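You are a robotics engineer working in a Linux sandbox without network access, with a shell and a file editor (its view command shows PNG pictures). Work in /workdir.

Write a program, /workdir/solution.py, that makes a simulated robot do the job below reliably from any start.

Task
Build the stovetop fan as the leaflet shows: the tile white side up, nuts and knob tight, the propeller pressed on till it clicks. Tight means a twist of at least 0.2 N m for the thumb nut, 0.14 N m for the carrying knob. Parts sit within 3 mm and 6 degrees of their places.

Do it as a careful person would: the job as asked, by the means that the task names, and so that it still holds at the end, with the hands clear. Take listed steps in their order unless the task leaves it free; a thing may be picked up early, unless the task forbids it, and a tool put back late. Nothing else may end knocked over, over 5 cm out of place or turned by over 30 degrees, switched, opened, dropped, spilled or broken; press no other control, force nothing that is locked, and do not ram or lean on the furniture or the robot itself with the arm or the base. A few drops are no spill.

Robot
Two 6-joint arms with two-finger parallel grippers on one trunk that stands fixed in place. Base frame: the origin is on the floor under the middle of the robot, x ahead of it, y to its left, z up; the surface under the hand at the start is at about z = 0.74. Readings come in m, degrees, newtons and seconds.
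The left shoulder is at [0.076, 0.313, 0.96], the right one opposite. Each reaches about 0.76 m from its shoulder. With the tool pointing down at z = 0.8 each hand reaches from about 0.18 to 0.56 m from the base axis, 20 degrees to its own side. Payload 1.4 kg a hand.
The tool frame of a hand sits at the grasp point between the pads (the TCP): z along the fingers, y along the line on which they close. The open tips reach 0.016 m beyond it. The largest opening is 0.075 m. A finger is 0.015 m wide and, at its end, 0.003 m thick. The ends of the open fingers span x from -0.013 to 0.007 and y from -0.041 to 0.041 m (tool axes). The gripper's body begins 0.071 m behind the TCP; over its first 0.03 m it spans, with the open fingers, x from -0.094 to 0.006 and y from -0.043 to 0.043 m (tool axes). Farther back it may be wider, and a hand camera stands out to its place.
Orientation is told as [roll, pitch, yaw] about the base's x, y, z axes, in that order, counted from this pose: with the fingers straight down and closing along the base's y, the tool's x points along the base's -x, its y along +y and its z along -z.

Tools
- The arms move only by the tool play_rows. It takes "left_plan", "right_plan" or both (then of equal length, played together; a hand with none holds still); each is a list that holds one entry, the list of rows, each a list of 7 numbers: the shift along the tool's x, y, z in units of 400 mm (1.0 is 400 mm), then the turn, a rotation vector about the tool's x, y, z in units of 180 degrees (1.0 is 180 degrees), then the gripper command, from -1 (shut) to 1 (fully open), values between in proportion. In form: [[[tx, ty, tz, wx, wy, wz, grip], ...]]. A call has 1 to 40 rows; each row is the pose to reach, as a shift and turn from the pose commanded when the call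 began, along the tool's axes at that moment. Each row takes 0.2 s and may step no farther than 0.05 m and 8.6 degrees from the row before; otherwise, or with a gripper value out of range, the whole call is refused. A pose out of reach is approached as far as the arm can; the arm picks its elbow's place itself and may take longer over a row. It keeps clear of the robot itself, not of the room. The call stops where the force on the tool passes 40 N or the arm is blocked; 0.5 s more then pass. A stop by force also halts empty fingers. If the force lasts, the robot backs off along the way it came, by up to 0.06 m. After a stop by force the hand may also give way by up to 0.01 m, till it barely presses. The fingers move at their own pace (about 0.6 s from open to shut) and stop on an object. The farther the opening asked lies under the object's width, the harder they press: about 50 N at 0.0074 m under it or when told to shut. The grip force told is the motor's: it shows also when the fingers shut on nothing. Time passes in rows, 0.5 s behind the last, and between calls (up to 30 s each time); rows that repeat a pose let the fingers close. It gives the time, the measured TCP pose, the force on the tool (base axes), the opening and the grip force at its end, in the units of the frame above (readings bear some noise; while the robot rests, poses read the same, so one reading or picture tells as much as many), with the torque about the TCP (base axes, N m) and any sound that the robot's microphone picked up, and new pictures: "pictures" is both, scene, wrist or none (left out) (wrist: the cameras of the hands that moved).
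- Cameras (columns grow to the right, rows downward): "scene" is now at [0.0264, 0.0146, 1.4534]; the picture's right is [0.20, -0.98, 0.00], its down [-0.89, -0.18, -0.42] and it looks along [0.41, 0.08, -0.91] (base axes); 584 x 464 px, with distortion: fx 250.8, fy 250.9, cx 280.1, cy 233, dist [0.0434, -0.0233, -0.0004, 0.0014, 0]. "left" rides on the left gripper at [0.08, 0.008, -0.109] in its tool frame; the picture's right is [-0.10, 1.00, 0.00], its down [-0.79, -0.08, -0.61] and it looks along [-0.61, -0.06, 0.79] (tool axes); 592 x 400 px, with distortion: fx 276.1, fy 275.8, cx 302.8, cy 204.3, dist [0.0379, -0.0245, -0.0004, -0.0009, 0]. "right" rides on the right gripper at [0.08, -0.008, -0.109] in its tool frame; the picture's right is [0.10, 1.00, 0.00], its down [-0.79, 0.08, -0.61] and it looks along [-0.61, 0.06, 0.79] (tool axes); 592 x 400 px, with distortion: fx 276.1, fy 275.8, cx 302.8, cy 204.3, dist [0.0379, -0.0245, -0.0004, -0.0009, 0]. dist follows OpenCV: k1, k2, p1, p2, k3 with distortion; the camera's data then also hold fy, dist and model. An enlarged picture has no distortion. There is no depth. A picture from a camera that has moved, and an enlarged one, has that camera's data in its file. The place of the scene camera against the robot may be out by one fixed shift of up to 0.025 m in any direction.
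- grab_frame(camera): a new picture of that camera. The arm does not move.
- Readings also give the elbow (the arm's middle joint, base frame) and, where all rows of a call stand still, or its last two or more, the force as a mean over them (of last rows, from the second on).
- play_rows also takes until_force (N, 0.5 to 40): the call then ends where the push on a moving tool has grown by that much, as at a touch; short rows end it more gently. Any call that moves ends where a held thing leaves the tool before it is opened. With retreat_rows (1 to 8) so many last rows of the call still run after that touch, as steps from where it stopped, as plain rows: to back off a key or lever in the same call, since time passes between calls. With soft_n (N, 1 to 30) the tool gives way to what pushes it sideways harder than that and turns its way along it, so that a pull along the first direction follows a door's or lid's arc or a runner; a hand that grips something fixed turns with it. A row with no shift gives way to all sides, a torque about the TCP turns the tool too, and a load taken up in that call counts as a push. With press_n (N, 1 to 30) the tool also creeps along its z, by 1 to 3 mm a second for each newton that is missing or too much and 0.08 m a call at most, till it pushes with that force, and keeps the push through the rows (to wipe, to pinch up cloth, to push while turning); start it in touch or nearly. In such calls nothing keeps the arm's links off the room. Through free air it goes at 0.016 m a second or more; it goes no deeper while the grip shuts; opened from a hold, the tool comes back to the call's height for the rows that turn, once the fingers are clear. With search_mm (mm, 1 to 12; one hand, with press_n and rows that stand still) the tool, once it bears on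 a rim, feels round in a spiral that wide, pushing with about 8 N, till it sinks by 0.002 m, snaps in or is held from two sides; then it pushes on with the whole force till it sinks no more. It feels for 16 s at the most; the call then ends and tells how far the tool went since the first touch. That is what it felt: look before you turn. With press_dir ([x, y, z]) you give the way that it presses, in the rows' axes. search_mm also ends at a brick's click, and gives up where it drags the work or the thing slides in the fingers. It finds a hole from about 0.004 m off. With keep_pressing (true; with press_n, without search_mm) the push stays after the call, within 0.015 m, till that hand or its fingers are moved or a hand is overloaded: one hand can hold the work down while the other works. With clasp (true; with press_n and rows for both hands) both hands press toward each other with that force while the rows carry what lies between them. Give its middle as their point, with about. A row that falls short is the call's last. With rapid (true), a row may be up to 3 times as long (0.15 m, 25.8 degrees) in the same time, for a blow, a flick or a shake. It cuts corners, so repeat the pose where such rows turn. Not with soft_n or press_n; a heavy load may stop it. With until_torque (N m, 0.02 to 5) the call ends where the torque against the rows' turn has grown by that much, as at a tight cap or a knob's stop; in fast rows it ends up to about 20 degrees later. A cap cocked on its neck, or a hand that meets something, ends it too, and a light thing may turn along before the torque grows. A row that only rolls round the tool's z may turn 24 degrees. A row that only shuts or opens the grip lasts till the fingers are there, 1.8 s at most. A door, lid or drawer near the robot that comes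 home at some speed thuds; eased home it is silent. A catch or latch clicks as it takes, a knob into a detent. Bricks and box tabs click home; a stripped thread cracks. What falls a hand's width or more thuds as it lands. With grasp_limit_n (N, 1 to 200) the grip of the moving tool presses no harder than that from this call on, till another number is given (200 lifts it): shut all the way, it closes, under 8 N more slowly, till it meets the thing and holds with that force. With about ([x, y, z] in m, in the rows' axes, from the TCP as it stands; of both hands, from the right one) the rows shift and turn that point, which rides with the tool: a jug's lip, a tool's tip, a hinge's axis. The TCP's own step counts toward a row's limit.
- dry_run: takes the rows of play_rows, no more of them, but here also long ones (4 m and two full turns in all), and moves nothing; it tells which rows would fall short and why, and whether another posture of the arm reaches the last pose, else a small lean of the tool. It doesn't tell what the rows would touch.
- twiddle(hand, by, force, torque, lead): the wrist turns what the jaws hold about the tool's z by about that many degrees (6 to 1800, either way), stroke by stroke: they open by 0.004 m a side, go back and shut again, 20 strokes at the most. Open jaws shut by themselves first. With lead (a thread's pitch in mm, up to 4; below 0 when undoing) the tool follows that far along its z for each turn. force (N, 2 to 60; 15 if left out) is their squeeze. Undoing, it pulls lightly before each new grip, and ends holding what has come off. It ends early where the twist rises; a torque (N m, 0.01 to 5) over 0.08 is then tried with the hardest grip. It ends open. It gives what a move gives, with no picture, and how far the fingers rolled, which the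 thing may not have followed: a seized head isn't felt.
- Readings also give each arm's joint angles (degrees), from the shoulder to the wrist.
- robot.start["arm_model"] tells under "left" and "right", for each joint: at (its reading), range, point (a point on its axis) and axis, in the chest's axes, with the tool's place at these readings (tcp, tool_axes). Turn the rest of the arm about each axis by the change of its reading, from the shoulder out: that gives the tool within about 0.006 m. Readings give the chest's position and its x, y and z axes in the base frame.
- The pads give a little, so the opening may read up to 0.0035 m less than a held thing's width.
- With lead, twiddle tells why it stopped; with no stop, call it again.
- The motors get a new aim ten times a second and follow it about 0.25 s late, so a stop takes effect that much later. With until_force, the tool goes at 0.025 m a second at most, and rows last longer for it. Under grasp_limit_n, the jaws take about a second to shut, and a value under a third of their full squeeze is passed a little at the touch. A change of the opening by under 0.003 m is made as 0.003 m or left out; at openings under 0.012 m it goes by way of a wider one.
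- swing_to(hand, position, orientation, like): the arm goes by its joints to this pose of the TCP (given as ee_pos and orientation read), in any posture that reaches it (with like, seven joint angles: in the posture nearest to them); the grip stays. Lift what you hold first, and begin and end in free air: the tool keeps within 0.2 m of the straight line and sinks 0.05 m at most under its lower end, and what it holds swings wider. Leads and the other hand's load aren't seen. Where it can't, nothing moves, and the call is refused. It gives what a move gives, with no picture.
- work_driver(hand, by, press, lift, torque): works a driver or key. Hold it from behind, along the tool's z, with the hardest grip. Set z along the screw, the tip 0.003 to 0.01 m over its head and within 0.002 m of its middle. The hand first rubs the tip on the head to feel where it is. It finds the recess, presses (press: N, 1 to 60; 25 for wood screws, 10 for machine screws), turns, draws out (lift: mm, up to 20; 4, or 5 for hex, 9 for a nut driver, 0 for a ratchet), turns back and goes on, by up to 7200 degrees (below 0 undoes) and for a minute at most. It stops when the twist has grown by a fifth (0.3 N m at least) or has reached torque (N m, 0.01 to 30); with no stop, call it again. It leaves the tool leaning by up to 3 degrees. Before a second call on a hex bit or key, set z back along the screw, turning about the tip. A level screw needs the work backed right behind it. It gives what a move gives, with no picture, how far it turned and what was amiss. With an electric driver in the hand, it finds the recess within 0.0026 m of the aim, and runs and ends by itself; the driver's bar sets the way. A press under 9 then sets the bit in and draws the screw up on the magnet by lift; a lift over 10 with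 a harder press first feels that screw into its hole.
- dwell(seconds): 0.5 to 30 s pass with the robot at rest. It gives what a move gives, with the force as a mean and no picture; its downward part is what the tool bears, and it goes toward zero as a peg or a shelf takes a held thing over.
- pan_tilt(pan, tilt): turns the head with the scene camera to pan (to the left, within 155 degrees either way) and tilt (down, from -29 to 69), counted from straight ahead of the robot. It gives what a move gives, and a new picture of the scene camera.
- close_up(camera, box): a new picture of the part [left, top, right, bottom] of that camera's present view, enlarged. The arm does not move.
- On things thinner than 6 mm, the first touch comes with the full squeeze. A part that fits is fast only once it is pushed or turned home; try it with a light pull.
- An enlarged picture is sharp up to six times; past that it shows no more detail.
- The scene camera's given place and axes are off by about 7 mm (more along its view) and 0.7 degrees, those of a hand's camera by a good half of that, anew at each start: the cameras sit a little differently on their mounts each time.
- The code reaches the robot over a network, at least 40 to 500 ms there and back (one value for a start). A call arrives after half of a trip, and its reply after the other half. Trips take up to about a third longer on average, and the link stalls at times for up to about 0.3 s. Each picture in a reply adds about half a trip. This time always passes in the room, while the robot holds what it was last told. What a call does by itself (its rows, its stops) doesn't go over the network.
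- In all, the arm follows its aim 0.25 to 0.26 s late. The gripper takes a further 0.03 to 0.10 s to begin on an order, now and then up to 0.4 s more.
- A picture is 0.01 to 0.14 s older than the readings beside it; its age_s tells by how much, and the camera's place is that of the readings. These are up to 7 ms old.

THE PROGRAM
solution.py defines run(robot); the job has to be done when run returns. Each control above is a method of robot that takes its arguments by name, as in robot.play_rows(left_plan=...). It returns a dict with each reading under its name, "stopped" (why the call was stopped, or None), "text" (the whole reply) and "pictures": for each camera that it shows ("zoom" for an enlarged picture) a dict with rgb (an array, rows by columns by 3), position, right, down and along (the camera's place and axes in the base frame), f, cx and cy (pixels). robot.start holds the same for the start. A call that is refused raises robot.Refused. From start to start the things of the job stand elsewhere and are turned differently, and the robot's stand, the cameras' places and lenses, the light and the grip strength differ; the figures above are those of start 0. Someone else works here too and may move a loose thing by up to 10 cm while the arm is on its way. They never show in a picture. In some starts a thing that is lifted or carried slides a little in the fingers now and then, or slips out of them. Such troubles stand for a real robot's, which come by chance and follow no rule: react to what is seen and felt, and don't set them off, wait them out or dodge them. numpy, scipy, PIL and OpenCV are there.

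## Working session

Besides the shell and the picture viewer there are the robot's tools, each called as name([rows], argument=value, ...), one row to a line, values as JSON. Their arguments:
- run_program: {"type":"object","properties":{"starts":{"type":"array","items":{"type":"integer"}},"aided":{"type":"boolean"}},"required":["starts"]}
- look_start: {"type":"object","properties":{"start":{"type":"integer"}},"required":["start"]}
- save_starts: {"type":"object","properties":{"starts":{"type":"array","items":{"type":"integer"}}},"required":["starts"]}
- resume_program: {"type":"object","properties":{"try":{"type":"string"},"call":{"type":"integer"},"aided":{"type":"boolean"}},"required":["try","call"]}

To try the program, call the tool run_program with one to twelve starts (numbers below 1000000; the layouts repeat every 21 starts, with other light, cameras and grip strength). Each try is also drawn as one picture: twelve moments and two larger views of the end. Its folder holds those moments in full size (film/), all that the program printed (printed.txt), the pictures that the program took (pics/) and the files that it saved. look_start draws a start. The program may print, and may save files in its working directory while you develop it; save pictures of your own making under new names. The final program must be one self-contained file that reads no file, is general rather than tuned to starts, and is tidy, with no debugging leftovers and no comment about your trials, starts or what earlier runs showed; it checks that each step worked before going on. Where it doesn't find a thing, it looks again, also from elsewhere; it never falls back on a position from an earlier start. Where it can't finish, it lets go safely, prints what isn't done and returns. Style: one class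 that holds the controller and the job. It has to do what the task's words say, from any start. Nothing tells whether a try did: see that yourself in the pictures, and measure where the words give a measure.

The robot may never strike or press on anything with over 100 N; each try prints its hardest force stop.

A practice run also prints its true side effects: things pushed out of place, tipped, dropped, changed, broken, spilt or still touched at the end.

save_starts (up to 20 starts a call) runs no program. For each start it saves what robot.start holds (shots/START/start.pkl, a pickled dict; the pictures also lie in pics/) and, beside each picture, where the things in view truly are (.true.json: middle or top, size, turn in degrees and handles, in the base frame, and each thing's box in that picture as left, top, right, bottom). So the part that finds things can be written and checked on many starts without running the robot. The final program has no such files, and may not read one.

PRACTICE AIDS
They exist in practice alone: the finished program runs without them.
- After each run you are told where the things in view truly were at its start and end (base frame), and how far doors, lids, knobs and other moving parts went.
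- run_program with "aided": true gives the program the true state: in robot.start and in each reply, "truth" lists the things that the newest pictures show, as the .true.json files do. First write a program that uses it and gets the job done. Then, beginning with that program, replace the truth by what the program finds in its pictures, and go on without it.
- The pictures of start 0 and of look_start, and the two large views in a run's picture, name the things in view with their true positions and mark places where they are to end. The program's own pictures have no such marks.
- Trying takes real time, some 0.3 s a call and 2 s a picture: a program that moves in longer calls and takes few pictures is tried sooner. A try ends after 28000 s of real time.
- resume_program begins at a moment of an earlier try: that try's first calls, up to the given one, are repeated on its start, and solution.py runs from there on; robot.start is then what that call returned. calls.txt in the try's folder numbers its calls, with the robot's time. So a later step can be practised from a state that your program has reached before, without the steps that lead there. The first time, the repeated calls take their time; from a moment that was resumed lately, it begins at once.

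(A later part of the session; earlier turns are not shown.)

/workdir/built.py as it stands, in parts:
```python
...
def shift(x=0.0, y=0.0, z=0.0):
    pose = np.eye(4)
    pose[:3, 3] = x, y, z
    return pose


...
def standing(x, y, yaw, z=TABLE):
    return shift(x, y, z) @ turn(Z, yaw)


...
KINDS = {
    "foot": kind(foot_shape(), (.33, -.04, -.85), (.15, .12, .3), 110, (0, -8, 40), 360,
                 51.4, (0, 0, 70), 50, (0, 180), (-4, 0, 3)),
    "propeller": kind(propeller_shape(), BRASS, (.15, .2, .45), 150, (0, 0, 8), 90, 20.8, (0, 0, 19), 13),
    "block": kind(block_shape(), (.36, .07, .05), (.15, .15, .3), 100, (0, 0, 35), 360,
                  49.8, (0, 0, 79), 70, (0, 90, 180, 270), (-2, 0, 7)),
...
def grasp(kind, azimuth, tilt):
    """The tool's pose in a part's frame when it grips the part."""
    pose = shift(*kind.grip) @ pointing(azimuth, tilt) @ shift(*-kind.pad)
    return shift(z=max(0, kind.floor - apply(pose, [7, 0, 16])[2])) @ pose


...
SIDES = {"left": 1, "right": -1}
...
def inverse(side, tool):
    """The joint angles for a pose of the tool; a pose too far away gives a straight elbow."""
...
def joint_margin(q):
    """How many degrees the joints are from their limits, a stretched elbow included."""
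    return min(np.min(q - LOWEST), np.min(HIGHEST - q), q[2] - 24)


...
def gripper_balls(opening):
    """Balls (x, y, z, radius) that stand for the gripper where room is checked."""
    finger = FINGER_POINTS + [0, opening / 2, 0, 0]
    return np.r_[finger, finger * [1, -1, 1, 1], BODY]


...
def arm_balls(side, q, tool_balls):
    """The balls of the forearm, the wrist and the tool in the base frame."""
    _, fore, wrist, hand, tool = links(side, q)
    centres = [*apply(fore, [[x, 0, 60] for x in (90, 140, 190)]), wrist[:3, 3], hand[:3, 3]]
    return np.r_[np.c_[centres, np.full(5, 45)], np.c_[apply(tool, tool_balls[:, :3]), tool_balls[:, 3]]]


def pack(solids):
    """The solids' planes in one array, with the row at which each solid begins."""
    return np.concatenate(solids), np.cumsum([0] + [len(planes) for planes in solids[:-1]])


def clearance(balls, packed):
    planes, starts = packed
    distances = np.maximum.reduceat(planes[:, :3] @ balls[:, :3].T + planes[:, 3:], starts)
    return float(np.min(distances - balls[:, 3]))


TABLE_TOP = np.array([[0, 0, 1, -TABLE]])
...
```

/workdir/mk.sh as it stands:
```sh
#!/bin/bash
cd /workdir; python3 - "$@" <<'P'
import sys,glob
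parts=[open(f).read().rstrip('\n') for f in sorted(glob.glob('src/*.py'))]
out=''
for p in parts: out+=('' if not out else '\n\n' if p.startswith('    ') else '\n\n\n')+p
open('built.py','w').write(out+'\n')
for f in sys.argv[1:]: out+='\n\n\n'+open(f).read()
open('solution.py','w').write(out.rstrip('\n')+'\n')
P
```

```bash
cd /workdir && cat src/k_motion.py src/l_looking.py
```

```text
SEEN = .45    # the share of a part's edges that must be found
DOUBTS = np.r_[np.tile([1.5, 1.5, 1.5, 2.5, 2.5, 4], 2), 15, 15, 15, .5, .5, .5]


class Setback(Exception):
    """A move or a look did not work out."""


class FanBuilder:
    """Holds the controller and the job."""

    def __init__(self, robot):
        self.robot = robot
        self.random = np.random.default_rng(0)
        self.arms = {side: SimpleNamespace(side=side, offsets=np.zeros(6), opening=OPEN, load=None) for side in SIDES}
        self.note(robot.start)
        self.cameras = {name: make_picture(raw) for name, raw in robot.start["pictures"].items()}
        for side, arm in self.arms.items():
            arm.aim = arm.q
            arm.mount = arm.told_mount = inv(read_pose(robot.start, side)) @ self.cameras[side]["pose"]
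        self.head_error, self.head_doubt = np.eye(4), 20
        self.views, self.places = [], []
        self.parts = [SimpleNamespace(name=name, kind=kind, shape=kind.shape, pose=None, hand=None, fitted=False)
                      for name, kind in KINDS.items() for _ in range(2 if name in ("spacer", "nut") else 1)]
        self.foot = self.parts[0]
        self.clutter = [np.array([[0, 0, 1, -TABLE - 120]])]

    # ------------------------------------------------------------ moving

    def call(self, tool, **arguments):
        reply = getattr(self.robot, tool)(**arguments)
        self.note(reply)
        return reply

    def note(self, reply):
        for side, arm in self.arms.items():
            if side + "_ee_pos" in reply:
                arm.q = inverse(side, read_pose(reply, side))
                arm.width = reply[side + "_width"] * 1000
                arm.force = np.array(reply[side + "_ft_force"])

    def tool(self, arm, q=None):
        """Where the tool truly is at these joint readings."""
        q = arm.q if q is None else q
        return forward(arm.side, q + arm.offsets)

    def joints(self, arm, pose):
        """The joint readings at which the tool is truly at this pose."""
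        return inverse(arm.side, pose) - arm.offsets

    def rows(self, arm, aims, openings):
        back = inv(forward(arm.side, arm.aim))
        return [[*map(float, to_twist(back @ forward(arm.side, aim)) / np.repeat([400, 180], 3)), opening / OPEN * 2 - 1]
                for aim, opening in zip(aims, openings)]

    def send(self, arm, aims, openings=None, **options):
        """Commands these joint angles, one set a row. Gives the reason if the arm was stopped."""
        openings = [arm.opening] * len(aims) if openings is None else openings
        for k in range(0, len(aims), 40):
            plan = {arm.side + "_plan": [self.rows(arm, aims[k:k + 40], openings[k:k + 40])]}
            reply = self.call("play_rows", **plan, **options)
            arm.aim, arm.opening = aims[k:k + 40][-1], openings[k:k + 40][-1]
            if reply["stopped"]:
                arm.aim = arm.q
                return reply["stopped"]
        return None

    def lead(self, arm, path, pace, start=None):
        """The aims that take the joints along a path in spite of their friction."""
        def steps(a, b, share):
            twist = to_twist(inv(forward(arm.side, a)) @ forward(arm.side, b))
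            size = max(np.linalg.norm(twist[:3]) / 40, np.linalg.norm(twist[3:]) / 7, np.abs(b - a).max() / 6)
            return int(size / share) + 1

        last, aims = (arm.q, [arm.aim]) if start is None else (start, [start])
        for q in path:
            ahead = PLAY * np.sign(q - last) * (np.abs(q - last) > .02)
            for aim in np.linspace(last, q, steps(last, q, pace) + 1)[1:] + ahead:
                aims += list(np.linspace(aims[-1], aim, steps(aims[-1], aim, 1) + 1)[1:])
            last = q
        return aims[1:]

    def follow(self, arm, path, pace=.7):
        aims = self.lead(arm, path, pace)
        if self.send(arm, aims + [aims[-1]] * 2 + [path[-1]]):
            raise Setback(f"the {arm.side} arm was stopped")

    def line(self, arm, start, goal):
        twist = to_twist(inv(start) @ goal)
        count = int(max(np.linalg.norm(twist[:3]) / 15, np.linalg.norm(twist[3:]) / 8)) + 1
        return [self.joints(arm, blend(start, goal, (k + 1) / count)) for k in range(count)]

    def slide(self, arm, goal, pace=.4):
        """Moves the tool along a straight line."""
        self.follow(arm, self.line(arm, self.tool(arm), goal), pace)

    def nudge(self, arm, goal, point=(0, 0, 0), leeway=(.3, .3, .3, .5, .5, .5)):
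        """A small correction with those joints that do more good than their scatter does harm.
        The leeway tells how much errors at that point of the tool matter, along the base's axes."""
        now = self.tool(arm) @ shift(*point)
        axes = np.kron(np.eye(2), now[:3, :3]) / np.asarray(leeway)[:, None]
        error = axes @ to_twist(inv(now) @ goal @ shift(*point))
        effect = axes @ jacobian(arm.side, arm.q + arm.offsets, point)
        choices = []
        for used in map(np.array, itertools.product((False, True), repeat=6)):
            step = np.linalg.lstsq(effect * used, error, rcond=None)[0] * used
            harm = np.sum((effect * used * SCATTER) ** 2)
            choices.append((np.sum((error - effect @ step) ** 2) + harm, step))
        step = min(choices, key=lambda choice: choice[0])[1]
        if step.any():
            self.follow(arm, [arm.q + step], .4)
        return step.any()

    def grip(self, arm, opening):
        self.send(arm, [arm.aim], [opening])

    def obstacles(self, arm, without=()):
        solids = [TABLE_TOP, *TRUNK["solids"], *self.clutter]
        for part in self.parts:
            if part.pose is not None and part.hand is None and not any(part is other for other in without):
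                solids += [planes @ inv(part.pose) for planes in part.shape["solids"]]
        other = self.other(arm)
        return pack(solids + moved(gripper_shape(other.width), self.tool(other))["solids"])

    def other(self, arm):
        return self.arms["left" if arm.side == "right" else "right"]

    def balls(self, arm):
        balls = gripper_balls(max(arm.width, arm.opening))
        return balls if arm.load is None else np.r_[balls, part_balls(arm.load.shape, arm.load.in_hand)]

    def room(self, arm, q, balls, obstacles):
        return clearance(arm_balls(arm.side, q + arm.offsets, balls), obstacles)

    def route(self, arm, start, goal):
        """Joint angles by way of which the arm gets from start to goal without touching anything."""
        balls, obstacles = self.balls(arm), self.obstacles(arm)
        ends = [self.room(arm, q, balls, obstacles) - 2 for q in (start, goal)]

        def is_free(path):
            for a, b in zip(path, path[1:]):
                for q in np.linspace(a, b, int(np.abs(b - a).max() / 2.5) + 2):
                    needed = min(22, *(room + .5 * np.abs(q - end).max() for room, end in zip(ends, (start, goal))))
                    if joint_margin(q) < -3 or self.room(arm, q, balls, obstacles) < needed:
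                        return False
            return True

        for attempt in range(300):
            lift, pull = self.random.random((2, 2)) * min(40, 1.0 * attempt)
            vias = [np.clip(q + [0, -up - back, back, up, 0, 0], LOWEST, HIGHEST)
                    for q, up, back in zip((start, goal), lift, pull)]
            if attempt > 60 and attempt % 2:
                vias.insert(1, np.clip(np.mean(vias, 0) + self.random.normal(0, 20, 6), LOWEST, HIGHEST))
            if is_free([start, *vias, goal]):
                return [*vias, goal] if attempt else [goal]
        raise Setback(f"the {arm.side} arm finds no free way")

    def travel(self, arm, goal):
        self.follow(arm, self.route(arm, arm.q, self.joints(arm, goal)), .5 if arm.load else .8)

    def anchor(self, arm):
        """In free air: commands the present pose anew, so that the command is known again."""
        pose = forward(arm.side, arm.q)
        orientation = Rotation.from_matrix((pose @ DOWN)[:3, :3]).as_euler("xyz", degrees=True)
        arm.aim = arm.q
        try:
            self.call("swing_to", hand=arm.side, position=list(pose[:3, 3] / 1000), orientation=list(orientation))
        except self.robot.Refused:
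            pass

    def park(self, arm):
        sign = SIDES[arm.side]
        goal = shift(170, 490 * sign, 950) @ pointing(60 * sign, 10)
        if np.abs(self.joints(arm, goal) - arm.q).max() > 8:
            self.travel(arm, goal)
    # ------------------------------------------------------------ looking

    def camera(self, name):
        """That camera's whole view as it is now, without a new picture."""
        if name == "scene":
            return dict(self.cameras[name], pose=self.cameras[name]["pose"] @ self.head_error)
        return dict(self.cameras[name], pose=self.tool(self.arms[name]) @ self.arms[name].mount)

    def zoom(self, name, points, margin):
        """An enlarged picture of these points and of a margin round them."""
        view = self.camera(name)
        pixels, depth = project(view, points)
        size, spare = view["size"], (margin * view["f"] / depth)[:, None]
        low, high = np.clip((pixels - spare).min(0), 0, size), np.clip((pixels + spare).max(0), 0, size)
        half = size * np.clip(np.max((high - low) / size), 1 / 6, .98) / 2
        middle = np.clip((low + high) / 2, half, size - half)
        reply = self.call("close_up", camera=name, box=[int(v) for v in (*(middle - half), *(middle + half))])
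        picture = make_picture(reply["pictures"]["zoom"])
        if name in self.arms:
            self.arms[name].q = inverse(name, picture["pose"] @ inv(self.arms[name].told_mount))
        return dict(picture, pose=self.camera(name)["pose"])

    def blockers(self, without=()):
        """The solids that may hide something."""
        solids = []
        for arm in self.arms.values():
            solids += moved(gripper_shape(arm.width), self.tool(arm))["solids"][:-1]
        for part in self.parts:
            if part.pose is not None and not any(part is other for other in without):
                pose = part.pose if part.hand is None else self.tool(part.hand) @ part.in_hand
                solids += [planes @ inv(pose) for planes in part.shape["solids"]]
        return solids

    def find_mount(self, arm):
        """Finds where the hand's camera truly sits from the outline of the fingers."""
        for azimuth in (0, -30, 30):
            self.travel(arm, shift(200, 300 * SIDES[arm.side], 950) @ pointing(azimuth, 10))
            self.grip(arm, 50)
            outline, tool = finger_outline(arm.width), self.tool(arm)
            picture = self.zoom(arm.side, apply(tool, outline["point"]), 10)
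            guesses = [tool @ shift(*arm.mount[:3, 2] * depth) for depth in range(-18, 19, 6)]
            pose, quality = search_pose(outline, guesses, [picture], leeway([8, 8, 8, .15, .15, .15]), reach=12)
            if quality > .6:
                arm.mount = inv(pose) @ picture["pose"]
                return
        raise Setback(f"the {arm.side} camera does not show the fingers")

    def viewpoint(self, arm, point, swing, tilt, nearest):
        """A free pose from which the hand's camera looks at the point, or None."""
        balls, obstacles = self.balls(arm), self.obstacles(arm)
        azimuth = heading(point - shoulder(arm.side)) + swing
        for distance, more in itertools.product(np.arange(nearest, 420, 30), (0, 10, 20, 30)):
            pose = shift(*point) @ pointing(azimuth, tilt + more) @ shift(*-apply(arm.mount, [0, 0, distance]))
            q = self.joints(arm, pose)
            if joint_margin(q) > 2 and self.room(arm, q, balls, obstacles) > 30:
                return pose
        return None

    def survey(self):
        """Parks the arms and finds the loose parts and the leaflet with the scene camera."""
        for arm in self.arms.values():
            self.park(arm)
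        corners = [[[x + dx, y + dy, TABLE] for dx in (0, 340) for dy in (0, 320)]
                   for x in (200, 540) for y in range(-640, 640, 320)]
        chart = table_map([self.zoom("scene", np.array(points), 8) for points in corners])
        eye = self.camera("scene")["pose"][:3, 3]
        allowed = cv2.fillConvexPoly(np.zeros(chart.shape[:2], np.uint8), largest_patch(chart[..., 0] < .1), 1)
        sheet = largest_patch((chart[..., 0] > .12) & (chart[..., 2] > .2) & (allowed > 0))
        self.clutter = []
        if cv2.contourArea(sheet) > 100 ** 2:
            cv2.fillConvexPoly(allowed, sheet, 0)
            self.clutter = leaflet_solids(MAP_CORNER - sheet[:, ::-1])
        allowed = cv2.erode(allowed, np.ones((9, 9)))
        for part in self.parts:
            part.pose = part.pose if part.fitted else None
        for part in self.parts:
            if not part.fitted:
                part.pose = self.spot(part, chart, allowed, eye)
            if part.pose is not None:
                outline = cv2.convexHull(map_pixels(apply(part.pose, part.shape["point"]), eye))
                cover = cv2.fillConvexPoly(np.zeros_like(allowed), outline, 1)
                allowed[cv2.dilate(cover, np.ones((7, 7))) > 0] = 0

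    def spot(self, part, chart, allowed, eye):
        """Tries the likeliest patches of the map for the part: gives its pose, or None."""
        kind, best = part.kind, (.42, None)
        for point, _ in colour_spots(chart, allowed, kind.colour, kind.spread, kind.size, 4):
            point = eye + (point - eye) * (TABLE + kind.middle[2] - eye[2]) / (point[2] - eye[2])
            picture = self.zoom("scene", point[None], kind.size + 20)
            guesses = [shift(*point) @ turn(Z, yaw) @ shift(*-kind.middle)
                       for yaw in np.arange(0, max(kind.period, 1), 8 if kind.size > 50 else 12)]
            pose, quality = search_pose(part.shape, guesses, [picture], leeway([50, 50, self.head_doubt, .5, .5, 10]),
                                        self.blockers([part]), reach=8 + kind.size / 4, tries=8, level=TABLE)
            best = max(best, (quality, pose), key=lambda fit: fit[0])
            if quality > .66:
                break
        return best[1]

    def sight(self, part, name, reach, stiffness=None):
        """Looks at a part that stands on the table and notes its pose. Tells how well it showed."""
        picture = self.zoom(name, apply(part.pose, part.shape["point"]), reach + 3)
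        stiffness = leeway([30, 30, 2.5, .7, .7, 10]) if stiffness is None else stiffness
        yaws = np.linspace(-1, 1, 2 * int(reach / 8) + 1) * reach / 3 if part.kind.period and reach >= 8 else [0]
        guesses = [part.pose @ turn(Z, yaw) for yaw in yaws]
        pose, quality = search_pose(part.shape, guesses, [picture], stiffness, self.blockers([part]), reach, 5,
                                    part.pose[2, 3])
        if quality > SEEN:
            part.pose = pose
        return quality > SEEN

    def calibrate(self):
        """Looks at the foot with all cameras, and works out by how much the joint readings and the
        scene camera's given pose are off."""
        foot, place = self.foot, len(self.places)
        free = leeway([50, 50, 50, 5, 5, 10])
        if self.sight(foot, "scene", 15, leeway([50, 50, 50, 1, 1, 10])):
            self.views.append((place, None, self.cameras["scene"]["pose"], inv(self.camera("scene")["pose"]) @ foot.pose))
        self.places.append(foot.pose[:, :])
        self.adjust()
        for arm in self.arms.values():
            seen = 0
            for swing, tilt in ((0, 0), (-40, 0), (40, 0), (0, 25), (-30, 20), (30, 20)):
                pose = self.viewpoint(arm, apply(foot.pose, foot.kind.middle), swing, tilt, 240)
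                if pose is None or seen >= (2 if place else 4):
                    continue
                self.travel(arm, pose)
                if self.sight(foot, arm.side, 12 if seen or place else 45, free):
                    self.views.append((place, arm, arm.q, inv(self.camera(arm.side)["pose"]) @ foot.pose))
                    self.adjust()
                    seen += 1
            self.park(arm)

    def adjust(self):
        """Fits the joints' offsets, the scene camera's error and the foot's places to all views."""
        def unpack(values):
            self.arms["left"].offsets, self.arms["right"].offsets = values[:6], values[6:12]
            self.head_error = from_twist(values[12:18])
            return [standing(*place) for place in values[18:].reshape(-1, 3)]

        def misfit(values):
            places, misses = unpack(values), [values[:18] / DOUBTS]
            for place, arm, reading, seen in self.views:
                camera = reading @ self.head_error if arm is None else self.tool(arm, reading) @ arm.mount
                spread = [1.5, 1.5, 4, 1, 1, .4] if arm is None else [1, 1, 1, .35, .35, .3]
                misses.append(to_twist(inv(places[place]) @ camera @ seen) / spread)
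            return np.concatenate(misses)

        guess = np.r_[np.zeros(18), np.ravel([[*pose[:2, 3], heading(pose[:3, 0])] for pose in self.places])]
        self.places = unpack(least_squares(misfit, guess, loss="soft_l1", f_scale=2).x)
        self.foot.pose, self.head_doubt = self.places[-1], 4
```

View /workdir/start0/pics/000_scene.png

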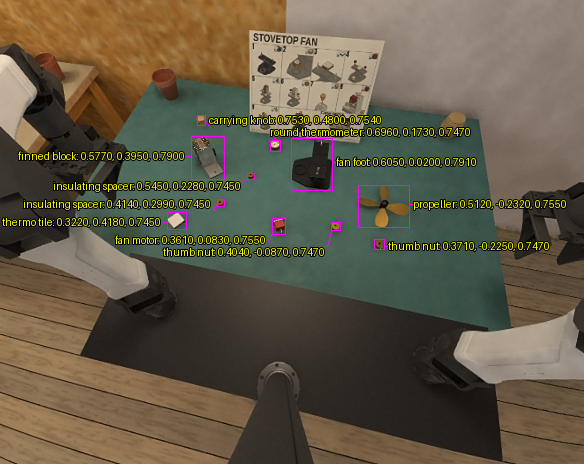

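```bash
cd /workdir && ls -t tmp | head -50; ls runs; cat runs/012_start1/log.txt | tail -40; cat mont.py
```

```text
m.png
m2.png
V2.pkl
O.pkl
V.pkl
m3.png
001_start0
004_start8
005_start9
006_start1
006_start12
007_start1
007_start2
008_start0
008_start1
008_start10
008_start11
008_start2
008_start3
008_start4
008_start5
008_start6
008_start7
008_start8
008_start9
009_start1
009_start8
010_start1
011_start0
011_start12
011_start14
011_start16
011_start3
011_start5
011_start9
012_start1
012_start5
[25 20s]   fit knob q=0.80 at [683.97 -46.43 729.85] yaw 0.1 tilt 0.3 d [  6.8   -0.15 -10.15  -0.09  -0.31   0.1 ]
[26 20s]   fit spacer q=0.89 at [556.24  12.25 729.07] yaw 0.2 tilt 0.0 d [  6.14   0.2  -10.93  -0.01   0.04   0.16]
[27 20s]   fit spacer q=0.87 at [489.53 141.16 729.78] yaw -4.0 tilt 0.1 d [  5.7    1.58 -10.22  -0.08  -0.08  -4.01]
[28 20s]   fit nut q=0.79 at [ 508.73 -294.3   740.25] yaw 0.8 tilt 0.2 d [-0.63  0.29  0.25  0.18 -0.09  0.84]
[29 20s]   fit nut q=0.84 at [ 380.01 -329.29  743.37] yaw 0.3 tilt 0.2 d [-1.52  1.25  3.37  0.15  0.03  0.34]
[30 20s]   fit foot q=0.77 at [336.42 -29.88 734.78] yaw -60.7 tilt 0.7 d [ 0.09 -0.03 -0.85 -0.27  0.02 -0.04]
[32 48s]   fit foot q=0.55 at [330.88 -31.1  746.18] yaw -61.5 tilt 2.9 d [-1.55 -7.41  6.18  1.34  2.52 -0.85]
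[34 53s]   fit foot q=0.69 at [341.54 -34.64 731.39] yaw -60.7 tilt 4.8 d [-0.32  8.97 -8.61  2.73 -3.97  0.11]
[36 60s]   fit foot q=0.74 at [315.74 -30.5  743.77] yaw -60.3 tilt 1.3 d [ 1.75 -0.81  3.77  0.69 -1.09  0.02]
[38 65s]   fit foot q=0.80 at [318.42 -29.47 743.19] yaw -60.2 tilt 1.3 d [ 0.87  1.09  3.19 -0.17 -1.26  0.25]
[41 78s]   fit foot q=0.40 at [335.    -0.05 740.29] yaw -64.4 tilt 5.9 d [-12.84  26.26   0.29  -1.44   5.68  -3.74]
[43 83s]   fit foot q=0.69 at [332.76  -5.64 749.82] yaw -66.1 tilt 4.4 d [-9.07 21.56  9.82  3.76  2.23 -5.63]
[45 91s]   fit foot q=0.62 at [315.88 -25.73 737.11] yaw -60.4 tilt 1.0 d [ 0.77 -3.03 -2.89 -0.92 -0.51  0.21]
[47 96s]   fit foot q=0.61 at [318.99 -23.21 740.08] yaw -61.0 tilt 0.5 d [-0.86  1.54  0.08  0.22  0.45 -0.53]
[49 101s]   fit foot q=0.61 at [319.07 -24.55 741.16] yaw -60.8 tilt 0.4 d [ 0.05  1.12  1.16  0.16  0.37 -0.35]
[59 109s]   fit foot q=0.78 at [318.75 -25.07 740.13] yaw -60.5 tilt 0.5 d [ -8.13 -19.85   0.13  -0.29  -0.58 123.48]
[60 109s]   fit propeller q=0.84 at [ 517.54 -462.46  749.09] yaw 46.0 tilt 0.4 d [-3.81 -5.03  9.09  0.07  0.41 -2.04]
[61 109s]   fit block q=0.50 at [581.45 197.21 737.97] yaw 74.4 tilt 0.0 d [ -26.44  -40.73   -2.03   -0.03   -0.03 -101.61]
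[62 109s]   fit block q=0.79 at [582.69 203.9  738.98] yaw 74.3 tilt 0.1 d [  30.28   30.08   -1.02    0.02    0.12 -101.72]
[63 109s]   fit motor q=0.83 at [ 460.27 -222.61  740.44] yaw -102.1 tilt 0.2 d [ -9.2  -12.26   0.44  -0.26  -0.06  77.86]
[64 109s]   fit tile q=0.89 at [467.91  82.1  741.79] yaw 51.6 tilt 0.1 d [-1.14  1.26  1.79 -0.    0.1   3.57]
[65 109s]   fit thermometer q=0.83 at [ 557.44 -146.73  741.41] yaw 5.3 tilt 0.2 d [ 0.39 -1.56  1.41 -0.05 -0.16  5.25]
[66 109s]   fit knob q=0.80 at [663.48 -40.41 737.57] yaw 2.2 tilt 0.3 d [ 0.28 -0.07 -2.43 -0.02 -0.35  2.16]
[67 109s]   fit spacer q=0.89 at [534.52  17.7  739.24] yaw -5.1 tilt 0.0 d [-0.57 -0.36 -0.76 -0.01  0.04 -5.12]
[68 109s]   fit spacer q=0.88 at [468.25 145.54 739.61] yaw -4.3 tilt 0.1 d [-0.57 -0.05 -0.39 -0.09 -0.1  -4.31]
[69 109s]   fit nut q=0.81 at [ 493.82 -290.2   741.4 ] yaw -1.7 tilt 0.2 d [-1.53  0.39  1.4   0.2  -0.08 -1.71]
[70 109s]   fit nut q=0.80 at [ 366.46 -327.54  740.78] yaw -2.0 tilt 0.1 d [-1.07  0.01  0.78  0.12  0.04 -2.01]
[70 109s] [array([ 0.07,  0.18,  0.58,  1.29, -1.3 ,  2.02]), array([-1.36, -0.02,  1.08,  2.46, -0.57, -7.44])] [ -2.39  11.11 -14.16  -0.05  -0.2   -0.1 ]
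[70 109s] foot (array([318.75, -25.07, 740.13]), -61)
[70 109s] propeller (array([ 517.54, -462.46,  749.09]), 46)
[70 109s] block (array([582.69, 203.9 , 738.98]), 74)
[70 109s] motor (array([ 460.27, -222.61,  740.44]), -102)
[70 109s] tile (array([467.91,  82.1 , 741.79]), 52)
[70 109s] thermometer (array([ 557.44, -146.73,  741.41]), 5)
[70 109s] knob (array([663.48, -40.41, 737.57]), 2)
[70 109s] spacer (array([534.52,  17.7 , 739.24]), -5)
[70 109s] spacer (array([468.25, 145.54, 739.61]), -4)
[70 109s] nut (array([ 493.82, -290.2 ,  741.4 ]), -2)
[70 109s] nut (array([ 366.46, -327.54,  740.78]), -2)
[70 109s] checkpoint cal
import sys, cv2, numpy as np
def montage(files, out, cols=2, scale=1.0, label=True):
    ims=[]
    for f in files:
        im=cv2.imread(f) if isinstance(f,str) else f
        if scale!=1: im=cv2.resize(im,None,fx=scale,fy=scale,interpolation=cv2.INTER_AREA if scale<1 else cv2.INTER_CUBIC)
        im=im.copy()
        if label and isinstance(f,str): cv2.putText(im,'/'.join(f.split('/')[-3:]).replace('pics/',''),(4,14),0,0.45,(0,255,255),1)
        ims.append(im)
    h=max(i.shape[0] for i in ims); w=max(i.shape[1] for i in ims)
    rows=(len(ims)+cols-1)//cols
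    M=np.zeros((rows*h,cols*w,3),np.uint8)
    for k,im in enumerate(ims):
        r,c=divmod(k,cols); M[r*h:r*h+im.shape[0],c*w:c*w+im.shape[1]]=im
    cv2.imwrite(out,M)
if __name__=='__main__':
    montage(sys.argv[4:],sys.argv[1],int(sys.argv[2]),float(sys.argv[3]))
```

```bash
cd /workdir && ls runs/001_start0/pics runs/004_start8/pics pics | head -80; cat runs/012_start1/printed.txt | tail -30; ls shots/1; cat shots/1/pics/*scene*.true.json | head -60
```

```text
pics:

runs/001_start0/pics:
000_left.json
000_left.png
000_right.json
000_right.png
000_scene.json
000_scene.png
001_zoom.json
001_zoom.png
002_zoom.json
002_zoom.png
003_zoom.json
003_zoom.png
004_zoom.json
004_zoom.png
005_zoom.json
005_zoom.png
006_zoom.json
006_zoom.png
007_zoom.json
007_zoom.png
008_zoom.json
008_zoom.png
009_zoom.json
009_zoom.png
010_zoom.json
010_zoom.png
011_zoom.json
011_zoom.png

runs/004_start8/pics:
000_left.json
000_left.png
000_right.json
000_right.png
000_scene.json
000_scene.png
075_left.json
075_left.png
075_scene.json
075_scene.png
076_zoom.json
076_zoom.png
077_zoom.json
077_zoom.png
ck cal 70; pics
start.pkl
{"time_s": 0.0, "things": [{"name": "fan foot", "centre": [0.314, -0.025, 0.791], "size": [0.15, 0.137, 0.103], "yaw": -60.0, "tilt": 0, "foot_top_z": [0.74, 0.843], "box": [233, 220, 293, 284]}, {"name": "round thermometer", "centre": [0.57, -0.135, 0.747], "size": [0.038, 0.038, 0.015], "yaw": -151.0, "tilt": 0, "foot_top_z": [0.74, 0.755], "box": [280, 175, 292, 186]}, {"name": "thermo tile", "centre": [0.479, 0.093, 0.745], "size": [0.04, 0.04, 0.01], "yaw": -38.0, "tilt": 0, "foot_top_z": [0.74, 0.75], "box": [211, 208, 229, 224]}, {"name": "finned block", "centre": [0.587, 0.217, 0.79], "size": [0.15, 0.059, 0.101], "yaw": -105.0, "tilt": 0, "foot_top_z":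 [0.74, 0.841], "box": [153, 169, 204, 202]}, {"name": "fan motor", "centre": [0.453, -0.207, 0.755], "size": [0.038, 0.03, 0.043], "yaw": -101.0, "tilt": 90, "foot_top_z": [0.74, 0.77], "box": [310, 197, 322, 211]}, {"name": "insulating spacer", "centre": [0.545, 0.029, 0.745], "size": [0.022, 0.022, 0.01], "yaw": 3.0, "tilt": 0, "foot_top_z": [0.74, 0.75], "box": [234, 192, 241, 199]}, {"name": "insulating spacer", "centre": [0.477, 0.157, 0.745], "size": [0.022, 0.022, 0.01], "yaw": 69.0, "tilt": 0, "foot_top_z": [0.74, 0.75], "box": [195, 216, 203, 224]}, {"name": "thumb nut", "centre": [0.508, -0.279, 0.747], "size": [0.027, 0.027, 0.014], "yaw": -176.0, "tilt": 0, "foot_top_z": [0.74, 0.754], "box": [333, 184, 338, 192]}, {"name": "thumb nut", "centre": [0.381, -0.318, 0.747], "size": [0.027, 0.027, 0.014], "yaw": 40.0, "tilt": 0, "foot_top_z": [0.74, 0.754], "box": [353, 214, 362, 224]}, {"name": "carrying knob", "centre": [0.672, -0.027, 0.754], "size": [0.03, 0.03, 0.029], "yaw": -23.0, "tilt": 0, "foot_top_z": [0.74, 0.769], "box": [245, 155, 254, 165]}, {"name": "propeller", "centre": [0.539, -0.455, 0.755], "size": [0.16, 0.16, 0.031], "yaw": 47.0, "tilt": 0, "foot_top_z": [0.74, 0.771], "box": [369, 154, 407, 189]}]}
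```

```bash
cd /workdir && python3 mont.py tmp/m.png 2 1.0 runs/001_start0/pics/00{1,2,3,4,5,6}_zoom.png
```

```text
(no output)
```

View /workdir/tmp/m.png

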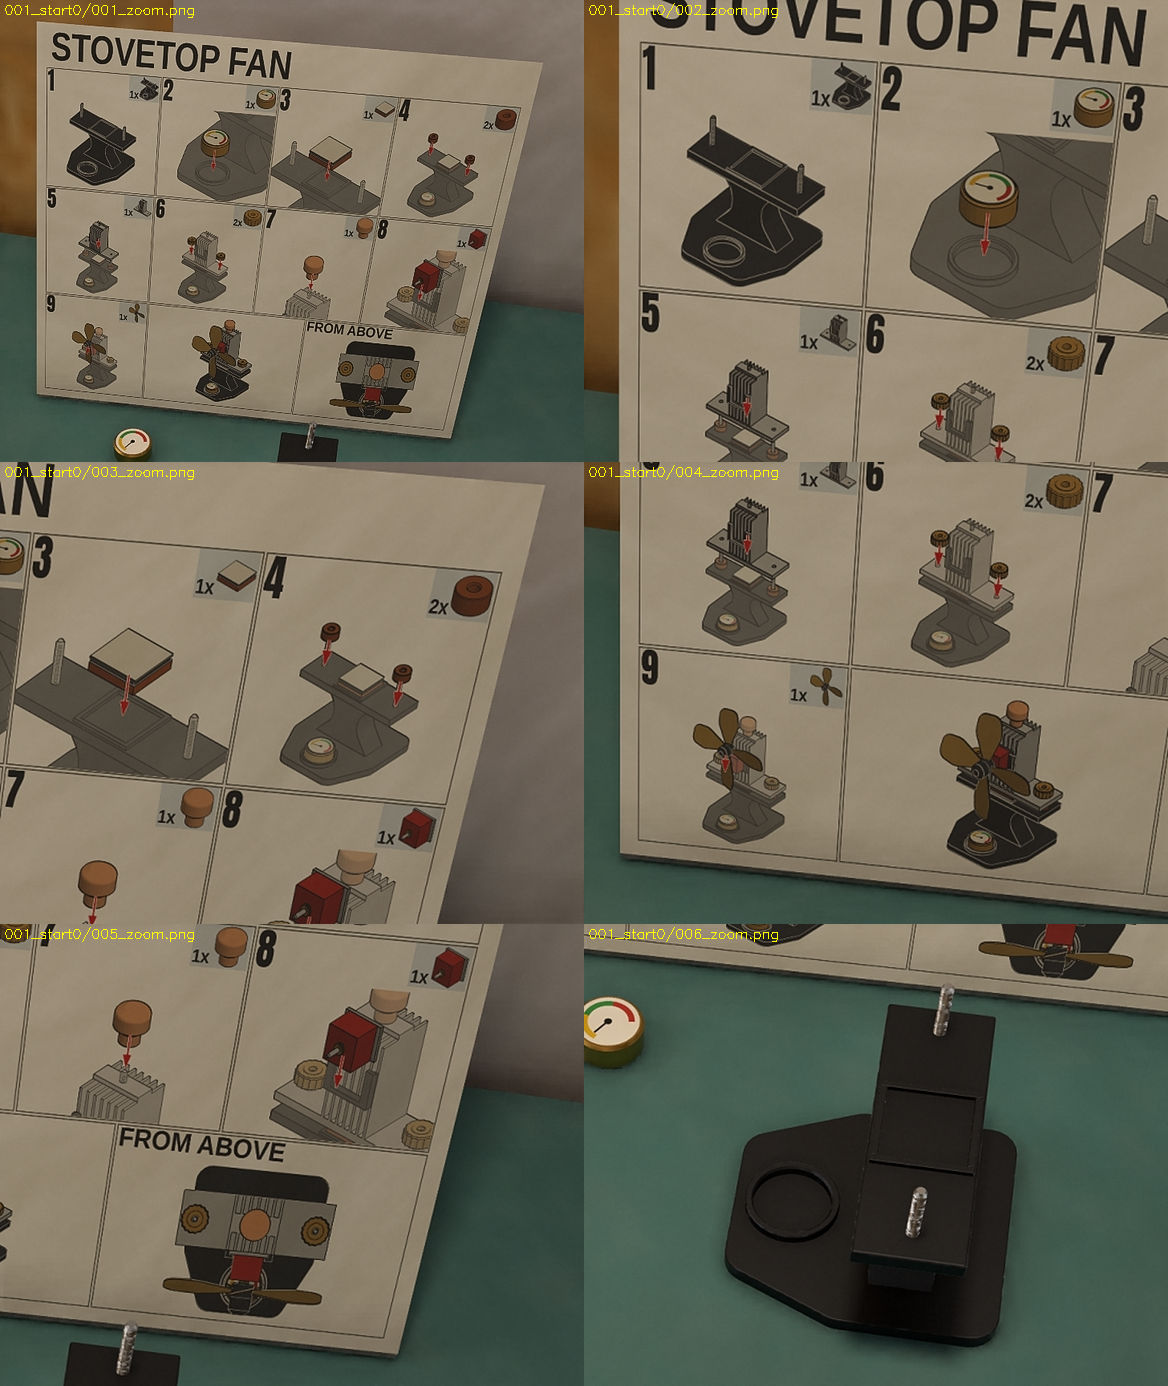

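```bash
cd /workdir && cat > feas.py <<'E'
import json,glob,pickle,sys
exec(open('built.py').read())
np.set_printoptions(precision=1,suppress=True,linewidth=200)
def truth_pose(t):
    n=t['name'].split()[-1]; c=np.array(t['centre'])*1000
    return standing(c[0],c[1],t['yaw'])@shift(*{'foot':(0,18.5,0),'block':(0,3.5,0),'motor':(0,21.5,0)}.get(n,(0,0,0)))
def things(s): return json.load(open(glob.glob(f'shots/{s}/pics/*scene*.true.json')[0]))['things']
if __name__=='__main__':
  for s in list(range(23))+[42,1000]:
    out=[]
    for t in things(s):
        n=t['name'].split()[-1]
        if n not in KINDS: continue
        k=KINDS[n];P=truth_pose(t);best=(-99,)
        ob=pack([TABLE_TOP]);bl=gripper_balls(min(75,k.width+30))
        for tilt in range(0,61,5):
            for side in SIDES:
                for az in (k.azimuths or range(0,360,10)):
                    q=inverse(side,P@grasp(k,az,tilt));m=joint_margin(q)
                    if m>best[0] and clearance(arm_balls(side,q,bl),ob)>1.5: best=(m,side[0],tilt)
            if best[0]>8: break
        if best[0]<=8 or best[2]>=35: out.append(f"{n}({P[0,3]:.0f},{P[1,3]:.0f},{t['yaw']:.0f}) m{best[0]:.0f} {best[1:]}")
    print(s,len(things(s)),out)
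E
./mk.sh && python3 feas.py
```

```text
0 11 ["foot(606,2,-178) m22 ('r', 40)", "thermometer(696,173,-50) m18 ('l', 40)", "knob(753,480,-85) m-10 ('l', 25)"]
1 11 ["knob(672,-27,-23) m15 ('r', 45)"]
2 11 ["thermometer(756,263,29) m3 ('l', 50)", "block(615,39,-1) m15 ('l', 35)"]
3 11 ["foot(599,-14,105) m11 ('l', 45)"]
4 11 ["block(633,96,56) m25 ('l', 35)"]
5 11 ["thermometer(675,-61,-18) m24 ('r', 45)", "block(739,171,-101) m23 ('l', 55)", "nut(696,-179,-12) m19 ('r', 40)"]
6 11 ["tile(617,26,-136) m19 ('l', 35)", "block(693,320,33) m23 ('l', 45)"]
7 11 ["block(648,196,-134) m21 ('l', 35)", "nut(661,11,174) m18 ('l', 45)"]
8 11 ["tile(619,-54,-114) m20 ('r', 40)", "block(742,375,-10) m22 ('l', 55)"]
9 11 []
10 11 ["block(722,175,-95) m22 ('l', 50)", "spacer(664,41,-154) m8 ('l', 40)", "propeller(648,-99,-10) m23 ('r', 35)"]
11 11 ["block(721,338,-17) m24 ('l', 50)"]
12 11 ["nut(660,-119,-58) m19 ('r', 35)"]
13 11 ["block(712,336,-179) m25 ('l', 45)", "spacer(611,18,-23) m25 ('l', 35)", "knob(678,-97,126) m16 ('r', 40)"]
14 11 []
15 11 ["foot(636,-35,-55) m17 ('l', 50)", "spacer(702,99,-175) m12 ('l', 45)"]
16 11 ["tile(762,379,-59) m-10 ('l', 40)", "propeller(728,-300,-96) m17 ('r', 45)"]
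17 11 ["foot(627,-143,-100) m12 ('r', 55)", "spacer(655,60,-10) m24 ('l', 40)"]
18 11 ["foot(625,-15,7) m20 ('r', 40)", "spacer(691,262,-103) m14 ('l', 35)", "spacer(705,171,-102) m26 ('l', 45)"]
19 11 []
20 11 ["nut(693,-60,108) m24 ('r', 50)"]
21 10 ["foot(606,2,-178) m22 ('r', 40)", "thermometer(696,173,-50) m18 ('l', 40)"]
22 11 ["knob(672,-27,-23) m15 ('r', 45)"]
42 11 ["foot(606,2,-178) m22 ('r', 40)", "thermometer(696,173,-50) m18 ('l', 40)", "knob(753,480,-85) m-10 ('l', 25)"]
1000 11 ["block(712,336,-179) m25 ('l', 45)", "spacer(611,18,-23) m25 ('l', 35)", "knob(678,-97,126) m16 ('r', 40)"]
```

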